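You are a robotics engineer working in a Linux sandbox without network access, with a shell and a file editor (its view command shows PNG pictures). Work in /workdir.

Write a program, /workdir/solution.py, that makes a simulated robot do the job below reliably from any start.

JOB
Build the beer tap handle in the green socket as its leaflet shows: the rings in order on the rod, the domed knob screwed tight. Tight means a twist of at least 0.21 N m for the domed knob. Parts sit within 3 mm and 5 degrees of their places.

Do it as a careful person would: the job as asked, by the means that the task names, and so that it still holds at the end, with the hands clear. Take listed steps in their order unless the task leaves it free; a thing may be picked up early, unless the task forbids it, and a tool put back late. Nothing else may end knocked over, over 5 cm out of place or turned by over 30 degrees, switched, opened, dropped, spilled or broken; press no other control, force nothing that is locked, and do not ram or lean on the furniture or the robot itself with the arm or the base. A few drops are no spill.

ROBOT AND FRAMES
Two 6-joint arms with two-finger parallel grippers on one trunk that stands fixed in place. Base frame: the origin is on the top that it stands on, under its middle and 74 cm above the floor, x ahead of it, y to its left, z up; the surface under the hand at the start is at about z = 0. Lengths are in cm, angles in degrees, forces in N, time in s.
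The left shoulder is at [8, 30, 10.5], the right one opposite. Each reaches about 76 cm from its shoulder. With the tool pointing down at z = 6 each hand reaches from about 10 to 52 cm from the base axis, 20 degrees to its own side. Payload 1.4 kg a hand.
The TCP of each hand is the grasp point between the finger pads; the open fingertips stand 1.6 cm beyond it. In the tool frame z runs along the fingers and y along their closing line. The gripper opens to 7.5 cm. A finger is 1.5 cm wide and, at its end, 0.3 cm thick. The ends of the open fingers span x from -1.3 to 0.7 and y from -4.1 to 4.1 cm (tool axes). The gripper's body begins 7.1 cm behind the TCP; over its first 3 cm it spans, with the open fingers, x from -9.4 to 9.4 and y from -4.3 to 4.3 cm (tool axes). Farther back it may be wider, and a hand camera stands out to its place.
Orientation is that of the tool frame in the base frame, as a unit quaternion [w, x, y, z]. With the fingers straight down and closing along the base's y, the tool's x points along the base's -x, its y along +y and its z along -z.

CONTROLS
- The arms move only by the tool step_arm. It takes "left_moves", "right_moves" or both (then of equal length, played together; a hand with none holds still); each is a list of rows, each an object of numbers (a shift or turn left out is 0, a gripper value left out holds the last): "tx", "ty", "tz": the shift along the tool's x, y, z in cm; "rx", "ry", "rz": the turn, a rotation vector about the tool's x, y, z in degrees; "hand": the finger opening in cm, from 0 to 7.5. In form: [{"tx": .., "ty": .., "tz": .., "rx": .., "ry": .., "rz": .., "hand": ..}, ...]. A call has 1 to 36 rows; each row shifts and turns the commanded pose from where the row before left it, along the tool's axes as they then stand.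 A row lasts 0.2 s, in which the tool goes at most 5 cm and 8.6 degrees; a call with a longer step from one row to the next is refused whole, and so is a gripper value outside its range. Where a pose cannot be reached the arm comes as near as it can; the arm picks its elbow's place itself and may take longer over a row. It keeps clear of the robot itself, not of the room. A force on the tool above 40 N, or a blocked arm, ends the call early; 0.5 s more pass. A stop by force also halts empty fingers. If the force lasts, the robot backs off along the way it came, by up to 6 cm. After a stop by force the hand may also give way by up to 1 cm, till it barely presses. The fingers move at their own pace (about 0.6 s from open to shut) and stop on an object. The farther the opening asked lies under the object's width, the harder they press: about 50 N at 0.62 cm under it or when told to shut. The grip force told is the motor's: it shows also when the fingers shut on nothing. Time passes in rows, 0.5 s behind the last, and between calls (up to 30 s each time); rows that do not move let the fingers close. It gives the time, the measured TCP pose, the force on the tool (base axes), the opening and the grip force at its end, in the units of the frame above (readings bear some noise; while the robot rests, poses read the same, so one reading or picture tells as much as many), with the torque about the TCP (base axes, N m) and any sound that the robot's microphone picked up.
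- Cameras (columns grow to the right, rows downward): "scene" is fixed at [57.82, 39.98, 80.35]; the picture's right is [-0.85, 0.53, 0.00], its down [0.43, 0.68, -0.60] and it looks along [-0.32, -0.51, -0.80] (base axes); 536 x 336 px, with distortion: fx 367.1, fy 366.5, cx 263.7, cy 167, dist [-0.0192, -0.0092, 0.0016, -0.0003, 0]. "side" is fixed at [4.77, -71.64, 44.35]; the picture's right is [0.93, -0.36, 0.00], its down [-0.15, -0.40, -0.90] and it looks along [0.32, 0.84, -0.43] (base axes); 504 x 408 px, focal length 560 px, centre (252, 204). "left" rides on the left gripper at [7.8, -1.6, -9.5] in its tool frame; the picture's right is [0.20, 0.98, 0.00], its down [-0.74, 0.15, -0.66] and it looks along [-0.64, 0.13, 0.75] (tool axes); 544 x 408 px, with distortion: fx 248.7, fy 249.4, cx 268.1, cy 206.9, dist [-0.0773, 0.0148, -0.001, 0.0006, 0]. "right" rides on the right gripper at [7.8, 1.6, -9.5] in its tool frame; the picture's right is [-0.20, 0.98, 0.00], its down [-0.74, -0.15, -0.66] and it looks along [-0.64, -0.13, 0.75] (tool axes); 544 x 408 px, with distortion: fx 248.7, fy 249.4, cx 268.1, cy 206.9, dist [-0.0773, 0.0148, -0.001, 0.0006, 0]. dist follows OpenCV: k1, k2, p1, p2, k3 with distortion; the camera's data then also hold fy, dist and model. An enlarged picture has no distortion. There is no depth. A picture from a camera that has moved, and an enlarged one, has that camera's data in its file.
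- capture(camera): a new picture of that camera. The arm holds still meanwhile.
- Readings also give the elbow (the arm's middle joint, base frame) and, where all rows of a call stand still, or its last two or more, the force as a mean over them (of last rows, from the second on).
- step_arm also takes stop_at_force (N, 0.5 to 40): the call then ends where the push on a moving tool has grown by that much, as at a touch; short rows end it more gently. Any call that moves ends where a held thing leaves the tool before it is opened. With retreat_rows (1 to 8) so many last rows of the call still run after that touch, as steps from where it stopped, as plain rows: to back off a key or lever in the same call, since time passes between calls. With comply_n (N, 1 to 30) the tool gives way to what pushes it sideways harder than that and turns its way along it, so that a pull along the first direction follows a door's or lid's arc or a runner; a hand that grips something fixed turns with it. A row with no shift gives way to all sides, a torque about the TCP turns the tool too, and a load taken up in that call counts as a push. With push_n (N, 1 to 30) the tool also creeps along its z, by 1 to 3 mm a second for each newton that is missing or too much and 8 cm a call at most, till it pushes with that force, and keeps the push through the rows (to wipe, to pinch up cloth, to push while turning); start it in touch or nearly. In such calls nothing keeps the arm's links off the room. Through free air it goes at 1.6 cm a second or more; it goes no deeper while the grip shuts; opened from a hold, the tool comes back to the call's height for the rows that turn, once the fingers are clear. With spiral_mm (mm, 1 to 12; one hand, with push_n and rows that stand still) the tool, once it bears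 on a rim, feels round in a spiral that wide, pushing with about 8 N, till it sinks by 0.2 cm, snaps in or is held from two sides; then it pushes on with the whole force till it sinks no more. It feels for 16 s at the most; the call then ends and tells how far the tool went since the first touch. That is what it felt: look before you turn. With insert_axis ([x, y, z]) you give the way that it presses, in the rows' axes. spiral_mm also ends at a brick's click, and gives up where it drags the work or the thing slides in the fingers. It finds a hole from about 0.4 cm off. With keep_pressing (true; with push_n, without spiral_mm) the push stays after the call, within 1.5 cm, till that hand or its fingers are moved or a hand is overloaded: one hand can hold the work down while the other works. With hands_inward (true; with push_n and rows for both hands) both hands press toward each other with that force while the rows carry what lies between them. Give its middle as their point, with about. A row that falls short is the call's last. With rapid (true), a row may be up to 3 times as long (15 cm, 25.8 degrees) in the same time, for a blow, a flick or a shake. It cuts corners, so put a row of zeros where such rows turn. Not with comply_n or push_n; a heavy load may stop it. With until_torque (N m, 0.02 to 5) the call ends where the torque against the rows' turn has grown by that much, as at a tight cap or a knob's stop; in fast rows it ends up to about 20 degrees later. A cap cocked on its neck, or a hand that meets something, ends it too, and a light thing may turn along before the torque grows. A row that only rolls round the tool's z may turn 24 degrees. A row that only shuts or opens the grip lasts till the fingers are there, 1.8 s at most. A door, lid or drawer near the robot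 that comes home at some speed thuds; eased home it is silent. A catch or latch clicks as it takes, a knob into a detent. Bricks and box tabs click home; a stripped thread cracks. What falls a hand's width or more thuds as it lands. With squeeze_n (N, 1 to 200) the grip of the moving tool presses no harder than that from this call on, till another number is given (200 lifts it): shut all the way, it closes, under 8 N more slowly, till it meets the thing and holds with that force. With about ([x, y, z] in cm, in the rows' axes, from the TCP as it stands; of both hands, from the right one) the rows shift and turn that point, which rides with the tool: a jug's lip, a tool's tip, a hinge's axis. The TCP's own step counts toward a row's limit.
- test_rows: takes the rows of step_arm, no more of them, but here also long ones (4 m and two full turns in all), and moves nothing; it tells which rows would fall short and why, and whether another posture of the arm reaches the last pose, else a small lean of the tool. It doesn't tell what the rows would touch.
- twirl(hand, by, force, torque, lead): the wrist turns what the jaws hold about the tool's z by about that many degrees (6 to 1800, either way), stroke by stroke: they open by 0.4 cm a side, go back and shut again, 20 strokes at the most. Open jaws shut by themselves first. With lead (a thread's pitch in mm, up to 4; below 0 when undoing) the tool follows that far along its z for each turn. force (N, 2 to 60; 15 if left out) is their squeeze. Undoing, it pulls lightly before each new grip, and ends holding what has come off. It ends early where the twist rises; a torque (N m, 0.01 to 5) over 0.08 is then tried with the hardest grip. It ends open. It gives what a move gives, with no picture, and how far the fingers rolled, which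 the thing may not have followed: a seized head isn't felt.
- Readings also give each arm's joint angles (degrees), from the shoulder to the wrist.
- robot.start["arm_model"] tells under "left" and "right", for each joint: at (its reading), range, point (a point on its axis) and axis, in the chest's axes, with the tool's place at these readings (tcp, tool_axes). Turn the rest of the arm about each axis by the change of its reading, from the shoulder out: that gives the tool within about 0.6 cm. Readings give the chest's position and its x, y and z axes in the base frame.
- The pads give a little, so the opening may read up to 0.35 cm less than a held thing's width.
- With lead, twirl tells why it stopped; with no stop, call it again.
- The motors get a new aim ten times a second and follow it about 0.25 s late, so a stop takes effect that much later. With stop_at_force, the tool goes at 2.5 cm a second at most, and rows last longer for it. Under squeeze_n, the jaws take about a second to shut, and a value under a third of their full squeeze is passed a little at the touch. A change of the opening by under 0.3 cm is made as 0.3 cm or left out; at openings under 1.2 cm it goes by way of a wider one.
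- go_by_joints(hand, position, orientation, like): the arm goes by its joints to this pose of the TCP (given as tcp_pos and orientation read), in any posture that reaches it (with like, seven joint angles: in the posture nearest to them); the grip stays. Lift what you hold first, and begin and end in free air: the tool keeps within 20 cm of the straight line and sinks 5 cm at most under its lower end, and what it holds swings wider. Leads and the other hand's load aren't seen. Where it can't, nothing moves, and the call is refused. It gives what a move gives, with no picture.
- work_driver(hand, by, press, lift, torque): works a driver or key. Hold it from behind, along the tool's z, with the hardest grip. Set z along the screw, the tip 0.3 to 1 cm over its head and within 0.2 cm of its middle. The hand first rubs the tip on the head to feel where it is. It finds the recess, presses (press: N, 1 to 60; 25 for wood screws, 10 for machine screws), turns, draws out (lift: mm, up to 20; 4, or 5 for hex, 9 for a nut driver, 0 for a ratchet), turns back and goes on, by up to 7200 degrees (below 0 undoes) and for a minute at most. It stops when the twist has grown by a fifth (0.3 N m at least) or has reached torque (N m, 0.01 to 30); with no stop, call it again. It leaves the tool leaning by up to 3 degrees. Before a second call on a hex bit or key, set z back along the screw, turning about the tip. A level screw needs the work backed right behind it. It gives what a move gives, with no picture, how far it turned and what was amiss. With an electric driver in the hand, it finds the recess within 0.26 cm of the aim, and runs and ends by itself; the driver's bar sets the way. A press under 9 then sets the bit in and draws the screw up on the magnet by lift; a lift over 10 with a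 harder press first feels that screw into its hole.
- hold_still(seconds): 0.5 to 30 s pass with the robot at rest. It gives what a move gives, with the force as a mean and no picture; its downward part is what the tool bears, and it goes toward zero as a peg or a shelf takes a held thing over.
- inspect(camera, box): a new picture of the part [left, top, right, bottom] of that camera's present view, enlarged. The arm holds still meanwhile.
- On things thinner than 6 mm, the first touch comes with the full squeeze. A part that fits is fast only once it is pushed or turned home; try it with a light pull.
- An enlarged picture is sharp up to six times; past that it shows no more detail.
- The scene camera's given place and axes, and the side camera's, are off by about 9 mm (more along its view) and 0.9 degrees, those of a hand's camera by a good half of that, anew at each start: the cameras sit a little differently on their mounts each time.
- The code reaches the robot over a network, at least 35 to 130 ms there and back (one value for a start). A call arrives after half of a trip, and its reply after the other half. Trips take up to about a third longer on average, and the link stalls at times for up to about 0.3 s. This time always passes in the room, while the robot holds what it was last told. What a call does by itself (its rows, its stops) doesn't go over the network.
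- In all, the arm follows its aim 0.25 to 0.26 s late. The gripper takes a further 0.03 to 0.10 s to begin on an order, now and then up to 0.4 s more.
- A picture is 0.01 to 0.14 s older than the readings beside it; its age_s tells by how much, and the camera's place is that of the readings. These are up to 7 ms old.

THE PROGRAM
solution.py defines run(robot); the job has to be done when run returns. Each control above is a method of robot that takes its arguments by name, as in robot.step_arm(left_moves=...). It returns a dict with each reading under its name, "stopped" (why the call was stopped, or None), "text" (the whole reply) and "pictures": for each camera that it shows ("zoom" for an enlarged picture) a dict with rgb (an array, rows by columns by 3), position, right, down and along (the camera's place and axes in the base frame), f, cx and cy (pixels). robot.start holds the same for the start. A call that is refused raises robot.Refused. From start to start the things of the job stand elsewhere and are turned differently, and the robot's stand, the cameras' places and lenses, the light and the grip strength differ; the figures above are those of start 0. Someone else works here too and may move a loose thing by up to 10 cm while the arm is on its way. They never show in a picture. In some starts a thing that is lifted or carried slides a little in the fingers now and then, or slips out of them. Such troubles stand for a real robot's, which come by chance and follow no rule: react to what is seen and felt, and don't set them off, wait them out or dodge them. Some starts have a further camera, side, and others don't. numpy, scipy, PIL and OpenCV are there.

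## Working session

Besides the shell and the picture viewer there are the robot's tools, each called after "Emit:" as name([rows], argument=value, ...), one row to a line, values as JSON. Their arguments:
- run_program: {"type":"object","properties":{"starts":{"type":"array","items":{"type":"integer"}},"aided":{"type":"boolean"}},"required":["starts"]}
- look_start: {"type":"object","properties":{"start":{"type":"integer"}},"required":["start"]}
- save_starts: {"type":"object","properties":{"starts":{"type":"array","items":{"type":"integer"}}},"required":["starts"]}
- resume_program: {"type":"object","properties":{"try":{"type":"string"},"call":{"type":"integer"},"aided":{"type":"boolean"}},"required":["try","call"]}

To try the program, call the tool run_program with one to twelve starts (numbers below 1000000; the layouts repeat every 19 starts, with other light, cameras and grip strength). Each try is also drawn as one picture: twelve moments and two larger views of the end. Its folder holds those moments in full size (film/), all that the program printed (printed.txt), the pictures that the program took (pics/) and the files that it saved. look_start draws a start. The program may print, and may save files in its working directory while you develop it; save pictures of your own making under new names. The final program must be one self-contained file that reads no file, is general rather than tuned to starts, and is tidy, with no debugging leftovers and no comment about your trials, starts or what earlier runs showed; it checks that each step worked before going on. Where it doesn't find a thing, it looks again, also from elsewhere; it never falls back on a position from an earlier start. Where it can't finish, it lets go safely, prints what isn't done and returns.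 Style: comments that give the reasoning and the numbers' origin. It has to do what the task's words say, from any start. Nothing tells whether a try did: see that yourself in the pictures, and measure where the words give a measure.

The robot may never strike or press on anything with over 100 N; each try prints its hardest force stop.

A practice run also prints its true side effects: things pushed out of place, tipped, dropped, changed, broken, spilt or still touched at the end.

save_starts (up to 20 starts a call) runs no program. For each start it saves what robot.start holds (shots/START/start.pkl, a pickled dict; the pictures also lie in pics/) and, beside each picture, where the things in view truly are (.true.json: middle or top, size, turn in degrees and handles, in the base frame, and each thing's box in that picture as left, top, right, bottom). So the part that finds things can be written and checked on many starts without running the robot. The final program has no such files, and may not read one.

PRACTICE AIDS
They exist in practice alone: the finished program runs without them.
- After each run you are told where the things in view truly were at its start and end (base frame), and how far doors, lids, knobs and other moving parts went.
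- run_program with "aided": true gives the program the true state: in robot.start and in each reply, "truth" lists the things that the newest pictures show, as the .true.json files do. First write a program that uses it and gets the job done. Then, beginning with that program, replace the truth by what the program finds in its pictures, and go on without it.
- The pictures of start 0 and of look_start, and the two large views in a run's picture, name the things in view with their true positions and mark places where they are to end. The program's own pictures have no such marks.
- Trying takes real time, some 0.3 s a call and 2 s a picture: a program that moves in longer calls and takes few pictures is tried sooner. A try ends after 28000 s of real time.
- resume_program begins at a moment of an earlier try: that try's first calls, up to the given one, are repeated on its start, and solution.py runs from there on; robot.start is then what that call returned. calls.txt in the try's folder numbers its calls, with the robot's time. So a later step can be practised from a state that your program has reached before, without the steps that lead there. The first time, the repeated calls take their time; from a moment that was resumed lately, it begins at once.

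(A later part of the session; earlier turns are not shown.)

```bash
cd /workdir && cat src/d_arm.py
```

```text
# ---------------------------------------------------------------- arms

class Chain:
    """One arm's joints as the robot describes them. All methods take many postures at once."""

    def __init__(self, start, name):
        model, chest, axes = start["arm_model"][name], np.array(start["chest position"]), np.array(start["chest axes"])
        self.used = [i for i, (low, high) in enumerate(model["range"]) if high > low]
        self.rest = np.radians(model["at"])[self.used]
        self.low, self.high = np.radians(model["range"])[self.used].T
        self.points = np.array(model["point"])[self.used] @ axes + chest
        self.axes = unit(np.array(model["axis"])[self.used] @ axes)
        self.tool = Pose(np.array(model["tcp"]) @ axes + chest,
                         Rotation.from_matrix((np.array(model["tool_axes"]) @ axes).T).as_matrix())

    def frames(self, q):
        """The tool's place and axes, and each joint's axis and a point on it."""
        q = np.atleast_2d(q)
        turns = rot((self.axes * (q - self.rest)[:, :, None]).reshape(-1, 3)).reshape(len(q), 6, 3, 3)
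        R, shift = np.tile(EYE, (len(q), 1, 1)), np.zeros((len(q), 3))
        axes, points = np.empty((2, len(q), 6, 3))
        for i in range(6):
            axes[:, i], points[:, i] = R @ self.axes[i], R @ self.points[i] + shift
            R = R @ turns[:, i]
            shift = points[:, i] - R @ self.points[i]
        return R @ self.tool.p + shift, R @ self.tool.R, axes, points

    def solve(self, p, R, seed=None, frames=None):
        """Joint angles for tool poses, and the degrees left to the nearest joint limit (negative: no reach)."""
        p = np.atleast_2d(p)
        R = np.broadcast_to(R, (len(p), 3, 3))
        if seed is None:                                   # the start posture, swung and rolled towards the pose
            wrist = p + R @ ((self.points[4] - self.tool.p) @ self.tool.R) - self.points[0]
            swing = np.arctan2(wrist[:, 1], wrist[:, 0])
            seed = np.tile(self.rest, (len(p), 1))
            seed[:, 0] = swing * self.axes[0, 2]
            seed[:, 5] = wrap(np.radians(heading(R)) - swing, 2 * np.pi) * self.axes[5, 2]
        q = np.array(np.broadcast_to(seed, (len(p), 6)))
        for _ in range(30):                                # damped Newton steps; a radian counts like 20 cm
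            at, turned, axes, points = (frames or self.frames)(q)
            miss = np.c_[p - at, 20 * rotvec(R @ turned.transpose(0, 2, 1))]
            if np.abs(miss).max() < 1e-3:
                break
            J = np.concatenate([np.cross(axes, at[:, None] - points), 20 * axes], 2)
            step = np.linalg.solve(J @ J.transpose(0, 2, 1) + 0.2 * np.eye(6), J @ miss[:, :, None])[:, :, 0]
            q += step * np.minimum(1, 0.4 / (np.abs(step).max(1, keepdims=True) + 1e-9))
        slack = np.degrees(np.minimum(q - self.low, self.high - q).min(1))
        # The arm is straight at an elbow reading of 13 degrees, and up to about 35 the moving hand strays from its
        # readings by as much as some cm. Plans ask for a slack of 3, so this keeps them out of there for 1 cm of reach.
        slack = np.minimum(slack, np.interp(np.degrees(q[:, 2]), [13, 36, 50], [0, 3, 50]))
        return q, np.where(np.abs(miss).max(1) < 0.02, slack, -99)


LINK = 4.2               # half the thickness of the arm's links
HIGH = (21.5, 23)        # heights of the TCP: from where the fingertips clear the rod by 2.5 cm to the wrist's limit

# A finger's sections along the tool's z: (z, how far back in x, thickness). Measured in the hand cameras' pictures.
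FINGER = [(1.6, -0.8, 0.3), (0.5, -1.7, 0.5), (-1.0, -2.8, 0.8), (-2.5, -4.4, 1.4), (-4.0, -6.6, 1.9),
          (-5.5, -9.8, 2.4), (-6.6, -9.8, 2.4)]


def finger_points(side, width):
    return np.vstack([grid(np.linspace(back, 0.55, int((0.55 - back) / 1.5) + 2),
                           side * (width / 2 + np.array([0, thick])), [z]) for z, back, thick in FINGER])


def finger_outline(width):
    """The edges of both fingers that face the hand camera, in the tool's axes."""
    outer = np.array([[0.49, 0.31, 1.6], [0.51, 0.8, -1.25], [0.57, 2.32, -5.0]]) + [0, width / 2, 0]
    inner = np.array([[0.39, 0.06, 1.6], [-0.75, 0.05, 1.6], [-3.19, 0.05, -1.8]]) + [0, width / 2, 0]
    rows = np.vstack([path(outer, 14), line(outer[0], inner[0], 4), line(*inner[:2], 6), line(*inner[1:], 16)])
    return np.vstack([rows, rows * [1, -1, 1, 1, -1, 1]])


class Arm:
    """Moves one arm in true coordinates, in spite of soft joints and readings that are some degrees off."""

    # How far each joint's command must lead before the joint slides, and how much stiffer than the motor's
    # spring the friction holds until then. Both were measured as command minus reading after moves.
    DEAD_BAND = np.radians([0.3, 0.55, 0.55, 0.42, 0.38, 0.35])
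    STICKING = np.array([1.2, 1.8, 1.8, 1.8, 1.6, 1.4])
    # The plausible size of each error that calibration solves for, six numbers each: the joints' zeros, their sag
    # under the hand's weight, their scale, the base's pose (the socket defines the frame) and the camera's mount.
    ERROR_SPREAD = np.array([[0.03] * 6, [0.015] * 6, [0.01] * 6, [2, 2, 0.5, 0.015, 0.015, 0.02],
                             [0.5, 0.5, 0.5, 0.008, 0.008, 0.008]])

    def __init__(self, robot, name):
        self.robot, self.name, self.side = robot, name, 1 if name == "left" else -1
        self.chain = Chain(robot.start, name)
        self.lens = View(robot.start["pictures"][name])
        self.mount = self.chain.tool.inverse() @ self.lens.pose
        self.errors = np.zeros((5, 6))
        self.sightings = []              # (joints, camera pose as the socket's picture gives it, socket's middle)
        self.tcp_in_camera = None
        self.load = np.zeros((0, 3))     # corner points of what the hand holds, in the tool's axes
        self.bias = np.zeros(6)          # the part of command minus reading that is not friction
        self.read(robot.start)
        self.command = self.q.copy()

    def ask(self, control, **arguments):
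        try:
            return getattr(self.robot, control)(**arguments)
        except self.robot.Refused as refusal:
            raise Trouble(f"{control} was refused for the {self.name} arm: {refusal}") from refusal

    # -- where the hand truly is

    def frames(self, q, errors=None):
        """As the chain's, with the errors. The sag is that of the hand's weight on a lever of 30 cm."""
        zeros, sag, scale, base, _ = self.errors if errors is None else errors
        p, R, axes, points = self.chain.frames(q)
        weight_at = p + R @ [-4.4, 0, -14]
        moment = (np.cross(weight_at[:, None] - points, -UP) * axes).sum(2) / 30
        p, R, axes, points = self.chain.frames(q + zeros + sag * moment + scale * (q - self.chain.rest))
        stand = Pose(base[:3], EYE).turned(rot(base[3:]), self.chain.points[0] + base[:3])
        return stand(p), stand.R @ R, axes @ stand.R.T, stand(points)

    def tool(self, q=None):
        p, R, _, _ = self.frames(self.q if q is None else q)
        return Pose(p[0], R[0])

    def true_mount(self, errors=None):
        off = (self.errors if errors is None else errors)[4]
        return Pose(self.mount.p + off[:3], rot(off[3:]) @ self.mount.R)

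    def camera(self, q=None):
        return self.tool(q) @ self.true_mount()

    def solve(self, p, R, seed=None):
        return self.chain.solve(p, R, seed, self.frames)

    def bearing(self, point):
        """Degrees from the base's x to the point, seen from the shoulder."""
        return np.degrees(np.arctan2(*(point - self.chain.points[0])[1::-1]))

    def ready(self):
        return len(self.sightings) >= 3 and self.tcp_in_camera is not None

    def calibrate(self):
        """Fits the errors to the sightings of the socket (good to 0.5 mm and 0.25 degrees) and of the fingers."""
        q = np.array([s[0] for s in self.sightings])
        seen_R = np.array([s[1].R for s in self.sightings])
        marks = np.array([s[2] for s in self.sightings])
        in_camera = np.array([pose.inverse()(mark) for _, pose, mark in self.sightings])

        def misfit(x):
            errors = x.reshape(5, 6) * self.ERROR_SPREAD
            mount = self.true_mount(errors)
            p, R, _, _ = self.frames(q, errors)
            shift = p + np.einsum("nij,nj->ni", R, mount(in_camera)) - marks
            turn = np.degrees(rotvec(seen_R @ (R @ mount.R).transpose(0, 2, 1)))
            fingers = []
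            if self.tcp_in_camera is not None:             # a picture tells distance less well than direction
                fingers = (mount.inverse().p - self.tcp_in_camera) / [0.02, 0.02, 0.06]
            return np.r_[shift.ravel() / 0.05, turn.ravel() / 0.25, fingers, x]

        best = least_squares(misfit, (self.errors / self.ERROR_SPREAD).ravel(), loss="soft_l1", f_scale=3, max_nfev=15)
        self.errors = best.x.reshape(5, 6) * self.ERROR_SPREAD

    def sight_fingers(self):
        """Finds how the camera sits on the hand from the empty fingers' outline at two openings."""
        sights = []
        for width in (4.0, 7.5):
            self.grip(width)
            view = View(self.ask("inspect", camera=self.name, box=[160, 120, 400, 300])["pictures"]["zoom"])
            view.pose = Pose(np.zeros(3), EYE)
            sights.append((view, lambda eye, rows=finger_outline(self.width): rows))
        given = self.mount.inverse()
        guess, _ = match(*sights[1], [given.shifted([0, 0, d]) for d in np.arange(-1.6, 1.7, 0.4)], 1.5)
        pose, share = fit(sights, guess, [0.5] * 3 + [0.004] * 3, given, spans=WIDE_SPANS)
        if share > 0.5:
            self.tcp_in_camera = pose.p

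    # -- pictures

    def look(self, points=None):
        """A picture from the hand camera, enlarged on these points if any are given."""
        if points is None:
            view = View(self.ask("capture", camera=self.name)["pictures"][self.name])
        else:
            self.lens.pose, size = self.camera(), self.lens.size
            pixels = np.clip(self.lens.pixels(points), 0, size)
            low, high = pixels.min(0), pixels.max(0)
            half = size / 2 * np.clip(((high - low) / size).max(), 1 / 6, 0.9)     # sharp up to six times
            middle = np.clip((low + high) / 2, half, size - half)
            box = [int(b) for b in np.r_[middle - half, middle + half]]
            view = View(self.ask("inspect", camera=self.name, box=box)["pictures"]["zoom"])
        read = view.pose @ self.mount.inverse()            # a picture tells the pose with more digits than a reply
        self.q = view.q = self.chain.solve(read.p, read.R, self.q)[0][0]
        view.pose = self.camera()
        view.hidden = self.hand_mask(view)
        return view

    def hand_mask(self, view):
        """Where fingers, palm and load cover the picture."""
        mask, to_camera = np.zeros(view.hidden.shape, np.uint8), self.true_mount().inverse()
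        body = grid([-9.8, -4, 1], np.linspace(-5.5, 5.5, 5), [-6, -9])
        for points in (finger_points(-1, self.width), finger_points(1, self.width), body, self.load):
            if len(points):
                cv2.fillConvexPoly(mask, cv2.convexHull(view.project(to_camera(points)).astype(np.int32)), 1)
        return cv2.dilate(mask, np.ones((7, 7), np.uint8))

    # -- moving

    def read(self, reply):
        w, x, y, z = reply[self.name + "_orientation"]
        joints = np.radians(reply[self.name + "_joint angles"])[self.chain.used]
        axes = Rotation.from_quat([x, y, z, w]).as_matrix()
        self.q = self.chain.solve(reply[self.name + "_tcp_pos"], axes, joints)[0][0]
        self.width = reply[self.name + "_gripper_width"]
        self.force = np.array(reply[self.name + "_wrist_force"])
        self.torque = np.array(reply[self.name + "_torque"])

    def rows(self, commands):
        """The steps of the tool that lead from the present joint command through these."""
        p, R, _, _ = self.chain.frames(np.vstack([self.command, commands]))
        back = R[:-1].transpose(0, 2, 1)
        steps = np.c_[np.einsum("nij,nj->ni", back, np.diff(p, axis=0)), np.degrees(rotvec(back @ R[1:]))]
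        return [dict(zip(("tx", "ty", "tz", "rx", "ry", "rz"), step.tolist())) for step in steps]

    def send(self, commands):
        """Plays joint commands. Raises Trouble if the robot cuts the move short."""
        for batch in np.split(commands, range(36, len(commands), 36)):         # a call takes 36 rows
            self.call(self.rows(batch))
            self.command = batch[-1]

    def call(self, rows, **options):
        reply = self.ask("step_arm", **{self.name + "_moves": rows}, **options)
        self.read(reply)
        if reply["stopped"] or "out of reach" in reply["text"]:
            self.command, self.bias = self.q.copy(), np.zeros(6)       # the robot starts anew from where it stands
            raise Trouble(f"the {self.name} arm stopped short: {reply['stopped'] or 'out of reach'}")

    def grip(self, width, squeeze=200):
        self.call([{"hand": float(width)}, {}, {}], squeeze_n=squeeze)

    def follow(self, postures, free=True):
        """Goes through the postures, each joint's command leading by what its friction takes."""
        lead, before, commands = self.command - self.q - self.bias, self.q, []
        for q in postures:
            wanted = lead + self.STICKING * (q - before)
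            lead, before = np.clip(wanted, -self.DEAD_BAND, self.DEAD_BAND), q
            commands.append(q + self.bias + lead)
        self.send(np.array(commands))
        if free:                         # a joint that slid and still missed shows an offset, such as a load's sag
            slid = np.abs(lead) > 0.99 * self.DEAD_BAND
            self.bias = np.clip(self.bias + 0.7 * slid * (postures[-1] - self.q), -0.03, 0.03)

    def glide(self, pose, pace=1.5, free=True):
        """A straight move, at most pace cm and three times as many degrees a row."""
        now = self.tool()
        turn = rotvec(pose.R @ now.R.T)
        count = int(max(np.linalg.norm(pose.p - now.p), np.degrees(np.linalg.norm(turn)) / 3) / pace) + 1
        part = np.arange(1, count + 1)[:, None] / count
        postures, slack = self.solve(now.p + part * (pose.p - now.p), rot(part * turn) @ now.R, self.q)
        if slack.min() < 0:
            raise Trouble(f"the {self.name} arm cannot reach along the line")
        self.follow(postures, free)

    def rise(self, height, pace=0.7):
        """Straight up by this much, or as far as the wrist allows."""
        now, heights = self.tool(), np.linspace(0, height, int(height / pace) + 2)[1:]
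        postures, slack = self.solve(now.p + np.outer(heights, UP), now.R, self.q)
        if slack[0] >= 0:
            self.follow(postures[np.minimum.accumulate(slack) >= 0])

    def withdraw(self):
        """Straight up over the rod's height, wherever that may stand: it can be between the fingers."""
        place = self.tool().p
        self.glide(Pose(np.r_[place[:2], HIGH[0]], aim(self.bearing(place), 22)))

    def settle(self, pose, within=0.04, tries=6):
        """Corrects in free air till the tool is this near the pose; a degree counts like 0.15 cm."""
        for _ in range(tries):
            now = self.tool()
            turn = np.degrees(np.linalg.norm(rotvec(pose.R @ now.R.T)))
            if max(np.linalg.norm(pose.p - now.p), 0.15 * turn) < within:
                return
            self.glide(pose)

    def shake(self, strength=2.0, count=10):
        """A fading tremor about the command. It leaves the joints free of friction, and works a part into a fit."""
        swings = np.r_[np.linspace(strength, 0.1, count) * (-1.0) ** np.arange(count), 0]
        self.send(self.command + swings[:, None] * self.DEAD_BAND)

    # -- keeping clear

    def hand_points(self, width):
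        """Points on the fingers, the gripper's body (as described) and the camera with its bracket, in tool axes."""
        camera = self.mount.p + [0.8, 0, -0.9]
        return np.vstack([finger_points(-1, width), finger_points(1, width),
                          grid(np.linspace(-9.4, 0.8, 8), np.linspace(-4.5, 4.5, 7), [-7.1, -9.8]),
                          camera + grid([-1.5, 0, 1.5], [-1.5, 1.5], [-1.5, 0, 1.5]),
                          np.linspace([-1.5, 0, -13], camera, 8)])

    def clearance(self, postures, room, width=None, skip=()):
        """For each posture, the least distance of hand, load and forearm from the things in the room."""
        hand = np.vstack([self.hand_points(self.width if width is None else width), self.load])
        p, R, _, joints = self.frames(postures)
        back = R.transpose(0, 2, 1)
        forearm = joints[:, 2:3] + np.linspace(0.3, 1, 7)[:, None] * (joints[:, 3:4] - joints[:, 2:3])
        links = np.concatenate([p[:, None] + grid([-4.4], [0], [-12, -15, -18]) @ back, joints[:, 4:5], forearm], 1)
        hand = p[:, None] + hand @ back
        from_shoulder, upper_arm = hand - joints[:, 1:2], joints[:, 2:3] - joints[:, 1:2]
        along = np.clip((from_shoulder * upper_arm).sum(2) / (upper_arm ** 2).sum(2), 0, 1)
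        own = np.linalg.norm(from_shoulder - along[..., None] * upper_arm, axis=2).min(1)
        return np.min([room.distance(hand, skip).min(1), room.distance(links, skip).min(1) - LINK, own - LINK - 0.4], 0)

    def may_pass(self, postures):
        """Asks the robot whether it would go through these postures; it knows its own body better than clearance()."""
        rows = self.rows(postures + self.bias)
        return "fall short" not in self.ask("test_rows", **{self.name + "_moves": rows})["text"]

    def ways(self, goal, room, skip=()):
        """Lists of postures that lead to goal with 1.5 cm to spare (less only if an end has less)."""
        ends = np.array([self.q, goal])
        need = min(1.5, self.clearance(ends, room, skip=skip).min() - 0.3)

        def free(a, b):
            postures = np.linspace(a, b, int(np.abs(a - b).max() / 0.03) + 3)     # the hand moves about 1 cm a step
            return self.clearance(postures, room, skip=skip).min() > need

        if free(*ends):
            yield list(ends)
        p, R, _, _ = self.frames(ends)
        random, exits = np.random.default_rng(0), ([], [])            # postures that each end has a free way to
        for attempt in range(200):       # up and over, ever higher and wider, at times drawn in towards the shoulder
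            via = p + random.normal(0, min(attempt / 10, 6), (2, 3))
            via += (self.chain.points[0] - via) * random.uniform(0, 0.4, (2, 1)) * (attempt % 3 == 2)
            via[:, 2] = random.uniform(np.minimum(p[:, 2], 23 - attempt / 50), np.minimum(p[:, 2] + 4 + attempt, 25))
            yaws = heading(R) + random.normal(0, attempt / 8, 2)
            via, slack = self.solve(via, R if attempt % 2 else aim(yaws, 28))
            for end in (0, 1):
                if slack[end] > 3 and free(ends[end], via[end]):
                    exits[end].append(via[end])
                    for other in exits[1 - end][-6:]:
                        if free(via[end], other):
                            yield [ends[0], *[via[end], other][::1 - 2 * end], ends[1]]
                            break

    def steps(self, way):
        """The way's postures row by row. A row may have 5 cm and 8.6 degrees."""
        postures = []
        for a, b in zip(way[:-1], way[1:]):
            p, R, _, _ = self.frames(np.linspace(a, b, 21))
            shift = 20 * np.linalg.norm(np.diff(p, axis=0), axis=1).max()
            turn = 20 * np.degrees(np.linalg.norm(rotvec(R[:-1].transpose(0, 2, 1) @ R[1:]), axis=1).max())
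            part = np.linspace(0, 1, int(max(shift / 3, turn / 5.5)) + 3)[1:, None]
            part -= 0.04 * np.sin(2 * np.pi * part)        # softer at both ends, a quarter faster between
            postures += list(a + part * (b - a))
        return np.array(postures)

    def travel(self, goal, room, skip=(), onward=()):
        """Goes to the posture round the things in the room, if the postures onward can follow. Tells whether it did."""
        for way in itertools.islice(self.ways(goal, room, skip), 3):
            postures = self.steps(way)
            if self.may_pass(np.vstack([postures[::-(len(postures) // 32 + 1)][::-1], *onward])):     # 36 rows at most
                self.follow(postures)
                return True
        return False
```

```bash
cd /workdir && cat -n src/f_find.py
```

```text
     1	
     2	
     3	# ---------------------------------------------------------------- finding things
     4	
     5	CELLS = grid(np.arange(7, 56, 2.0), np.arange(-48, 42, 2.0), [1.0])      # the table within the arms' reach
     6	
     7	
     8	class Finder:
     9	    """Knows where things are, and moves the hand cameras about to find out."""
    10	
    11	    def __init__(self, robot):
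    12	        self.robot = robot
    13	        self.right, self.left = self.arms = [Arm(robot, "right"), Arm(robot, "left")]
    14	        self.room = Room(self.arms)
    15	        self.random = np.random.default_rng(0)
    16	        self.socket = self.holder = None                   # their poses on the table
    17	        self.rod = None                                    # its pose, while it is known to stand or lie free
    18	        self.loose = list(PARTS)                           # the parts that are not yet on the rod
    19	        self.things = {}                                   # kind: pose, for those whose place is known
    20	        self.last_seen = {}                                # kind: where to begin looking for it
    21	        self.pictures = {arm: [] for arm in self.arms}     # whole pictures, for the map
    22	
    23	    # -- getting about
    24	
    25	    def reach(self, arm, pose, skip=(), onward=()):
    26	        """Goes to the pose if there is a free way and the poses onward are in reach, and tells whether it did."""
    27	        q, slack = arm.solve(*stacked([pose, *onward]))
    28	        return slack.min() >= 0 and arm.travel(q[0], self.room, skip, q[1:])
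    29	
    30	    def go(self, arm, pose, skip=()):
    31	        if not self.reach(arm, pose, skip):
    32	            raise Trouble(f"the {arm.name} arm finds no free way")
    33	
    34	    def park(self, arm):
    35	        """Draws the hand back and outward, above all that stands on the table."""
    36	        rest = Pose(arm.chain.points[0] * [1, 1, 0] + [19, 7 * arm.side, 22], aim(15 * arm.side, 25))
    37	        if np.linalg.norm(arm.tool().p - rest.p) > 5:
    38	            self.go(arm, rest)
    39	
    40	    def use(self, arm):
    41	        """Only one arm is ever out over the work."""
    42	        self.park(self.left if arm is self.right else self.right)
    43	
    44	    def viewpoints(self, arm, points, heights, count=600):
    45	        """Free postures, with the TCP at these heights, from which the points are in sight; the nearer ones only."""
    46	        target, mount = points.mean(0), arm.true_mount()
    47	        R = aim(arm.bearing(target) + self.random.uniform(-75, 75, count), self.random.uniform(6, 32, count))
    48	        arm.lens.pose = mount
    49	        pixels = self.random.uniform([110, 30], [430, 170], (count, 2))        # the fingers fill the lower half
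    50	        rays = np.einsum("nij,nj->ni", R, arm.lens.rays(pixels))
    51	        offset = R @ mount.p
    52	        distance = (self.random.uniform(*heights, count) + offset[:, 2] - target[2]) / np.maximum(-rays[:, 2], 0.05)
    53	        p = target - rays * distance[:, None] - offset
    54	        arm.lens.hidden = arm.hand_mask(arm.lens)
    55	        good = arm.lens.shows(arm.lens.pixels((points - p[:, None]) @ R), 8).all(1) & (distance > 8) & (distance < 60)
    56	        if not good.any():
    57	            return []
    58	        q, slack = arm.solve(p[good], R[good])
    59	        free = (slack > 6) & (arm.clearance(q, self.room) > 2.2)
    60	        return list(q[free & (distance[good] < distance[good][free].min(initial=99) + 14)])
    61	
    62	    def tour(self, arm, points, heights, count, visited=()):
    63	        """Stops at count viewpoints on the points, as unlike each other and those visited as can be."""
    64	        choices, stops = self.viewpoints(arm, points, heights), []
    65	        for _ in range(min(count, len(choices))):
    66	            gaps = [min([np.linalg.norm(q - other) for other in [*visited, *stops]], default=-np.linalg.norm(q - arm.q))
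    67	                    for q in choices]
    68	            stops.append(choices.pop(int(np.argmax(gaps))))
    69	        self.use(arm)
    70	        while stops:
    71	            if arm.travel(stops.pop(int(np.argmin([np.linalg.norm(q - arm.q) for q in stops]))), self.room):
    72	                yield
    73	
    74	    def look_round(self, arm):
    75	        """Takes a whole picture and keeps it for the map."""
    76	        view = arm.look()
    77	        self.pictures[arm].append(view)
    78	        return view
    79	
    80	    def chart(self):
    81	        for arm, views in self.pictures.items():
    82	            for view in views:                             # the calibration may have improved since
    83	                view.pose = arm.camera(view.q)
    84	        self.room.place_robot(self.arms)
    85	        self.room.chart(list(self.pictures.values()), self.socket.p)
    86	
    87	    # -- the socket, which is screwed down and serves as the fixed mark
    88	
    89	    def sight_socket(self, arm, guess, reach):
    90	        """Enlarges the socket and gives its pose as this arm sees it, or None, and the picture."""
    91	        view = arm.look(guess(rectangle(4 + reach / 2, 1)))
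    92	        along = unit(guess.p - view.pose.p)
    93	        poses = [Pose(guess.p + k * reach * along, spin(a * reach) @ guess.R)
    94	                 for k in (-0.5, 0, 0.5) for a in (-1.2, 0, 1.2)]
    95	        pose, _ = match(view, socket_outline, poses, reach)
    96	        pose, share = fit([(view, socket_outline)], pose, [1, 1, 1, 0.1, 0.1, 0.1], spans=WIDE_SPANS)
    97	        self.trace("socket", "", view, socket_outline, pose, share)
    98	        return (pose if share > 0.65 else None), view
    99	
   100	    def find_socket(self):
   101	        """Looks across the table for a green patch of the plate's size, and checks its outline in an enlargement."""
   102	        for arm, yaw in itertools.product(self.arms, (45, 15, 60, 30)):
   103	            self.use(arm)
   104	            place = arm.chain.points[0] * [1, 1, 0] + [19, -yaw / 8 * arm.side, 22]
   105	            q, slack = arm.solve(place, aim(-yaw * arm.side, 25))
   106	            if slack[0] < 2 or not arm.travel(q[0], self.room):
   107	                continue
   108	            top = TopView(self.look_round(arm), PLATE_TOP, 20)                 # the plate has 62 square cm
   109	            boxes = [cv2.minAreaRect(np.float32(blob[:, :2])) for level in (0.04, 0.07, 0.12)   # sheen pales the green
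   110	                     for blob in top.blobs(top.shade[..., 2] > level, 25, 130)]
   111	            boxes.sort(key=lambda box: np.abs(np.sort(box[1]) - 2 * PLATE_HALF).sum())
   112	            for (x, y), (a, b), angle in boxes[:4]:
   113	                pose, _ = self.sight_socket(arm, Pose(np.array([x, y, 0]), spin(wrap(angle + 90 * (a > b), 180))), 2.5)
   114	                if pose is not None and pose.lean() < 12:
   115	                    self.socket = Pose(pose.p * [1, 1, 0], spin(pose.yaw()))
   116	                    self.room.posts.update(plate=(*pose.p[:2], 5.4, 1.1), boss=(*pose.p[:2], 2.0, SOCKET_TOP))
   117	                    return
   118	        raise Trouble("the green socket was not found")
   119	
   120	    def calibrate(self, arm, heights, count):
   121	        """Sights the socket from count more postures, and fits the arm's errors to all sightings."""
   122	        wanted, plate = len(arm.sightings) + count, self.socket(grid([-4, 4], [-5, 5], [0, 2]))
   123	        for _ in range(3):
   124	            visited = [sighting[0] for sighting in arm.sightings]
   125	            for _ in self.tour(arm, plate, heights, wanted - len(visited), visited):
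   126	                if arm.tcp_in_camera is None:
   127	                    arm.sight_fingers()
   128	                # Six degrees of error at 45 cm make 5 cm; two sightings take most of that away.
   129	                pose, view = self.sight_socket(arm, self.socket, 5.0 if len(arm.sightings) < 2 else 2.0)
   130	                if pose is not None:
   131	                    arm.sightings.append((view.q, self.socket @ pose.inverse() @ view.pose, self.socket(1.5 * UP)))
   132	                    arm.calibrate()
   133	                if self.room.map is None:
   134	                    self.look_round(arm)
   135	            if len(arm.sightings) >= wanted:
   136	                break
   137	
   138	    # -- the loose parts
   139	
   140	    def note(self, kind, pose):
   141	        """Two parts cannot stand nearer than 2.5 cm, so one that was noted there before has gone."""
   142	        for other in [k for k, old in self.things.items() if np.linalg.norm(old.p - pose.p) < 2.5]:
   143	            self.forget(other)
   144	        self.things[kind], self.last_seen[kind] = pose, pose.p
   145	        self.room.posts[kind.name] = (*pose.p[:2], kind.radius, kind.height)
   146	
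   147	    def forget(self, kind):
   148	        self.things.pop(kind, None)
   149	        self.room.posts.pop(kind.name, None)
   150	
   151	    def recognise(self, view, kind, point, reach):
   152	        """The pose of this part if it stands within reach of the point, and how well it fits (1 at best)."""
   153	        pose = Pose(point - kind.height / 2 * UP, EYE)
   154	        for slide in (reach, 0.6):
   155	            pose, _ = match(view, kind.outline, [view.set_down(pose, kind.height / 2)], slide)
   156	        pose = view.set_down(pose, kind.height / 2)
   157	        pose, share = fit([(view, kind.outline)], pose, [0.5, 0.5, 0.25, 0.003, 0.003, 0.001])
   158	        eye = pose.inverse()(view.pose.p)
   159	        near = np.arctan2(eye[1], eye[0])
   160	        top = arc(kind.height * UP * (1 if kind.bore else 0.8), 0.95, 24)
   161	        table = arc(0 * UP, kind.radius + 1.2, 24, near - 2, near + 2)
   162	        top, table = (np.median(view.sample(view.pixels(pose(rows[:, :3]))), 0) for rows in (top, table))
   163	        odd = np.sum(np.square((shade(top - table) - kind.colour) / [0.3, 0.3, 0.07]))    # light and sheen vary so much
   164	        self.trace("recognise", kind.name, view, kind.outline, pose, share, odd)
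   165	        return pose, share - 0.04 * odd - 0.3 * max(abs(pose.p[2]) - 0.5, 0)
   166	
   167	    def examine(self, arm, point):
   168	        """Enlarges a spot on the table and notes what stands there."""
   169	        view = arm.look(point + grid([-4.5, 4.5], [-4.5, 4.5], [-1, 2]))
   170	        if self.holder is None:
   171	            guesses = [Pose(point - 1.2 * UP, spin(yaw)) for yaw in range(0, 90, 6)]
   172	            pose = view.set_down(match(view, holder_outline, guesses, 3.0)[0], 1.2)
   173	            pose, share = fit([(view, holder_outline)], pose, [0.5, 0.5, 0.3, 0.003, 0.003, 0.1], spans=WIDE_SPANS)
   174	            self.trace("holder", "", view, holder_outline, pose, share)
   175	            if share > 0.58:
   176	                self.holder, self.last_seen[ROD] = pose, pose.p * [1, 1, 0]
   177	                # The rod may lean in it, with its tip up to 4.5 cm aside.
   178	                self.room.posts.update(holder=(*pose.p[:2], 3.2, HOLDER_TOP), rod=(*pose.p[:2], 4.5, 17))
   179	                return
   180	        fits = [(*self.recognise(view, kind, point, 2.8), kind) for kind in self.loose]
   181	        pose, score, kind = max(fits, key=lambda entry: entry[1])
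   182	        if score > 0.58 and np.linalg.norm(pose.p - self.socket.p) > 4:       # the socket's boss looks like a dark ring
   183	            self.note(kind, pose)
   184	
   185	    def scan(self, arm):
   186	        """Examines the spots that show from where the arm stands and that no known thing explains."""
   187	        view = self.look_round(arm)
   188	        top = TopView(view, 1.2, 10)
   189	        # The circles pass 1.6 cm outside the widest part and 1 cm outside the holder's corners.
   190	        spots = [*top.spots(3.7)[:12], *(top.spots(5.2)[:5] if self.holder is None else [])]
   191	        examined = []
   192	        for point in spots:
   193	            new = all(np.linalg.norm(point - other) > 2 for other in examined)
   194	            if new and self.room.distance(point[None], ["table", "rod", "plate"])[0] > 0.3:
   195	                examined.append(point)
   196	                self.examine(arm, point)
   197	        return view
   198	
   199	    def lookout(self, arm, wanted, count=400):
   200	        """The posture that shows most of the wanted weight of the table's cells, and how much that is."""
   201	        base = arm.chain.points[0] * [1, 1, 0]
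   202	        bearing, reach = self.random.uniform(-75, 35, count) * arm.side, self.random.uniform(14, 36, count)
   203	        height = np.minimum(self.random.uniform(12, 36, count), self.random.uniform(21, 23, count))
   204	        p = base + reach[:, None] * spin(bearing)[:, :, 0] + np.outer(height, UP)
   205	        R = aim(bearing + self.random.uniform(-100, 100, count), self.random.uniform(0, 30, count))
   206	        q, slack = arm.solve(p, R)
   207	        good = (slack > 4) & (arm.clearance(q, self.room) > 2)
   208	        arm.lens.pose = arm.true_mount()
   209	        arm.lens.hidden = arm.hand_mask(arm.lens)
   210	        gain = in_plain_view(arm.lens, (CELLS - p[:, None]) @ R) @ wanted * good
   211	        return gain.max(), q[gain.argmax()], arm
   212	
   213	    def search(self, found, centre, spread):
   214	        """Scans from ever new places, first round centre and then farther out, till found() holds. Tells if it does."""
   215	        wanted = np.exp(-np.linalg.norm(CELLS - centre, axis=1) / spread) * (self.room.distance(CELLS, ["table"]) > 0)
   216	        for _ in range(20):
   217	            if found():
   218	                return True
   219	            right, left = (self.lookout(arm, wanted) for arm in self.arms)
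   220	            # A change of arms takes long, so the left one has to offer twice as much.
   221	            gain, posture, arm = left if left[0] > 2 * right[0] and self.left.ready() else right
   222	            self.use(arm)
   223	            if gain > 0 and arm.travel(posture, self.room):
   224	                wanted[in_plain_view(self.scan(arm), CELLS)] *= 0.15
   225	        return found()
   226	
   227	    def place_of(self, kind):
   228	        """The part's pose. If it is not known it is sought, first within the 10 cm that someone may have moved it."""
   229	        if not self.search(lambda: kind in self.things, self.last_seen.get(kind, self.socket.p), 12):
   230	            raise Trouble(f"the {kind.name} was not found")
   231	        return self.things[kind]
   232	
   233	    # -- the rod
   234	
   235	    def note_rod(self, rod):
   236	        middle, highest = rod(ROD_LENGTH / 2 * UP), max(rod.p[2], rod(ROD_LENGTH * UP)[2])
   237	        self.rod, self.last_seen[ROD] = rod, rod.p * [1, 1, 0]
   238	        self.room.posts["rod"] = (*middle[:2], 1 + np.hypot(*(middle - rod.p)[:2]), highest + 0.3)
   239	
   240	    def study_rod(self, outline, guesses, reach, rounds):
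   241	        """Looks at the rod from two sides, and from more till it is plain. Gives its share of edges and its pose."""
   242	        arm, views, middle = self.right, [], ROD_LENGTH / 2 * UP
   243	        ends, box = guesses[0]([0 * UP, ROD_LENGTH * UP]), guesses[0](grid([-3, 3], [-3, 3], [-1, ROD_LENGTH + 1]))
   244	        outline, guesses = about(outline, middle), [guess @ Pose(middle, EYE) for guess in guesses]
   245	        share, pose = 0.0, guesses[0]
   246	        for _ in range(rounds):
   247	            views += [arm.look(box) for _ in self.tour(arm, ends, HIGH, 2, [view.q for view in views])]
   248	            fits = [(0.0, pose)]
   249	            for start in views if len(views) > 1 else ():
   250	                pose, _ = match(start, outline, guesses, reach)
   251	                pose, _ = fit([(view, outline) for view in views], pose, [0.3, 0.3, 0.2, 0.03, 0.03, 0.001])
   252	                # Each camera pose is off by up to some millimetres, so every picture is judged with a shift of its own.
   253	                shares = [locate(view, outline, [pose], 0.6, [0.3, 0.3, 0.2, 0.01, 0.01, 0.001])[1] for view in views]
   254	                fits.append((np.mean(shares), pose))
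   255	            share, pose = max(fits, key=first)
   256	            views and self.trace("rod", "", views[-1], outline, pose, share)
   257	            if share > 0.55:
   258	                break
   259	        return share, pose @ Pose(-middle, EYE)
   260	
   261	    def rod_in_holder(self, rounds):
   262	        """Whether the rod is found in its holder, whose hole lets it lean by up to 15 degrees."""
   263	        seat = Pose(self.holder(HOLDER_FLOOR * UP), EYE)
   264	        leans = sorted(grid(*[np.arange(-15, 15.1, 1.5)] * 2, [0]), key=np.linalg.norm)
   265	        guesses = [seat.turned(rot(np.radians(lean)), seat(0.8 * UP)) for lean in leans if np.linalg.norm(lean) < 16]
   266	        share, rod = self.study_rod(rod_outline, guesses, 0.1, rounds)
   267	        if share > 0.48:
   268	            self.note_rod(rod)
   269	        return share > 0.48
   270	
   271	    def find_dropped_rod(self):
   272	        """The rod may be back in its holder, or stand, lean or lie anywhere round the place where it was lost."""
   273	        arm, centre = self.right, self.last_seen[ROD]
   274	        arm.withdraw()
   275	        self.room.posts["rod"] = (*centre[:2], 10, 17)
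   276	        if self.rod_in_holder(1):
   277	            return
   278	        views = [arm.look() for offset in grid([5, -6, -15], [-7, 7], [1])
   279	                 for _ in self.tour(arm, centre + offset + rectangle(4, 0), HIGH, 3)]
   280	        bars = list(new_bars(views, self.pictures[arm][:14], centre)) if views else []
   281	        # The leaflet has printed bars of its own.
   282	        bars = [bar for bar in bars if self.room.distance(bar[0][None], ["table", *self.room.posts])[0] > 1]
   283	        fits = [self.study_rod(fallen_outline, fallen_poses(*bar), 1.0, 2) for bar in bars[:3]]
   284	        share, rod = max(fits, key=first, default=(0, None))
   285	        if share < 0.4:                  # the chrome mirrors the table, so half of a lying rod's outline may not show
   286	            raise Trouble("the rod was not found again")
   287	        self.note_rod(rod.shifted(max(LYING_HEIGHT - rod(ROD_LENGTH / 2 * UP)[2], 0) * UP))
   288	
   289	    def trace(self, *args):
   290	        pass
   291	
   292	
   293	def in_plain_view(view, points):
   294	    """Whether a part at each of these points would show whole and large enough to be noticed."""
   295	    return view.shows(view.pixels(points), 22) & (np.linalg.norm(points - view.pose.p, axis=-1) < 44)
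```

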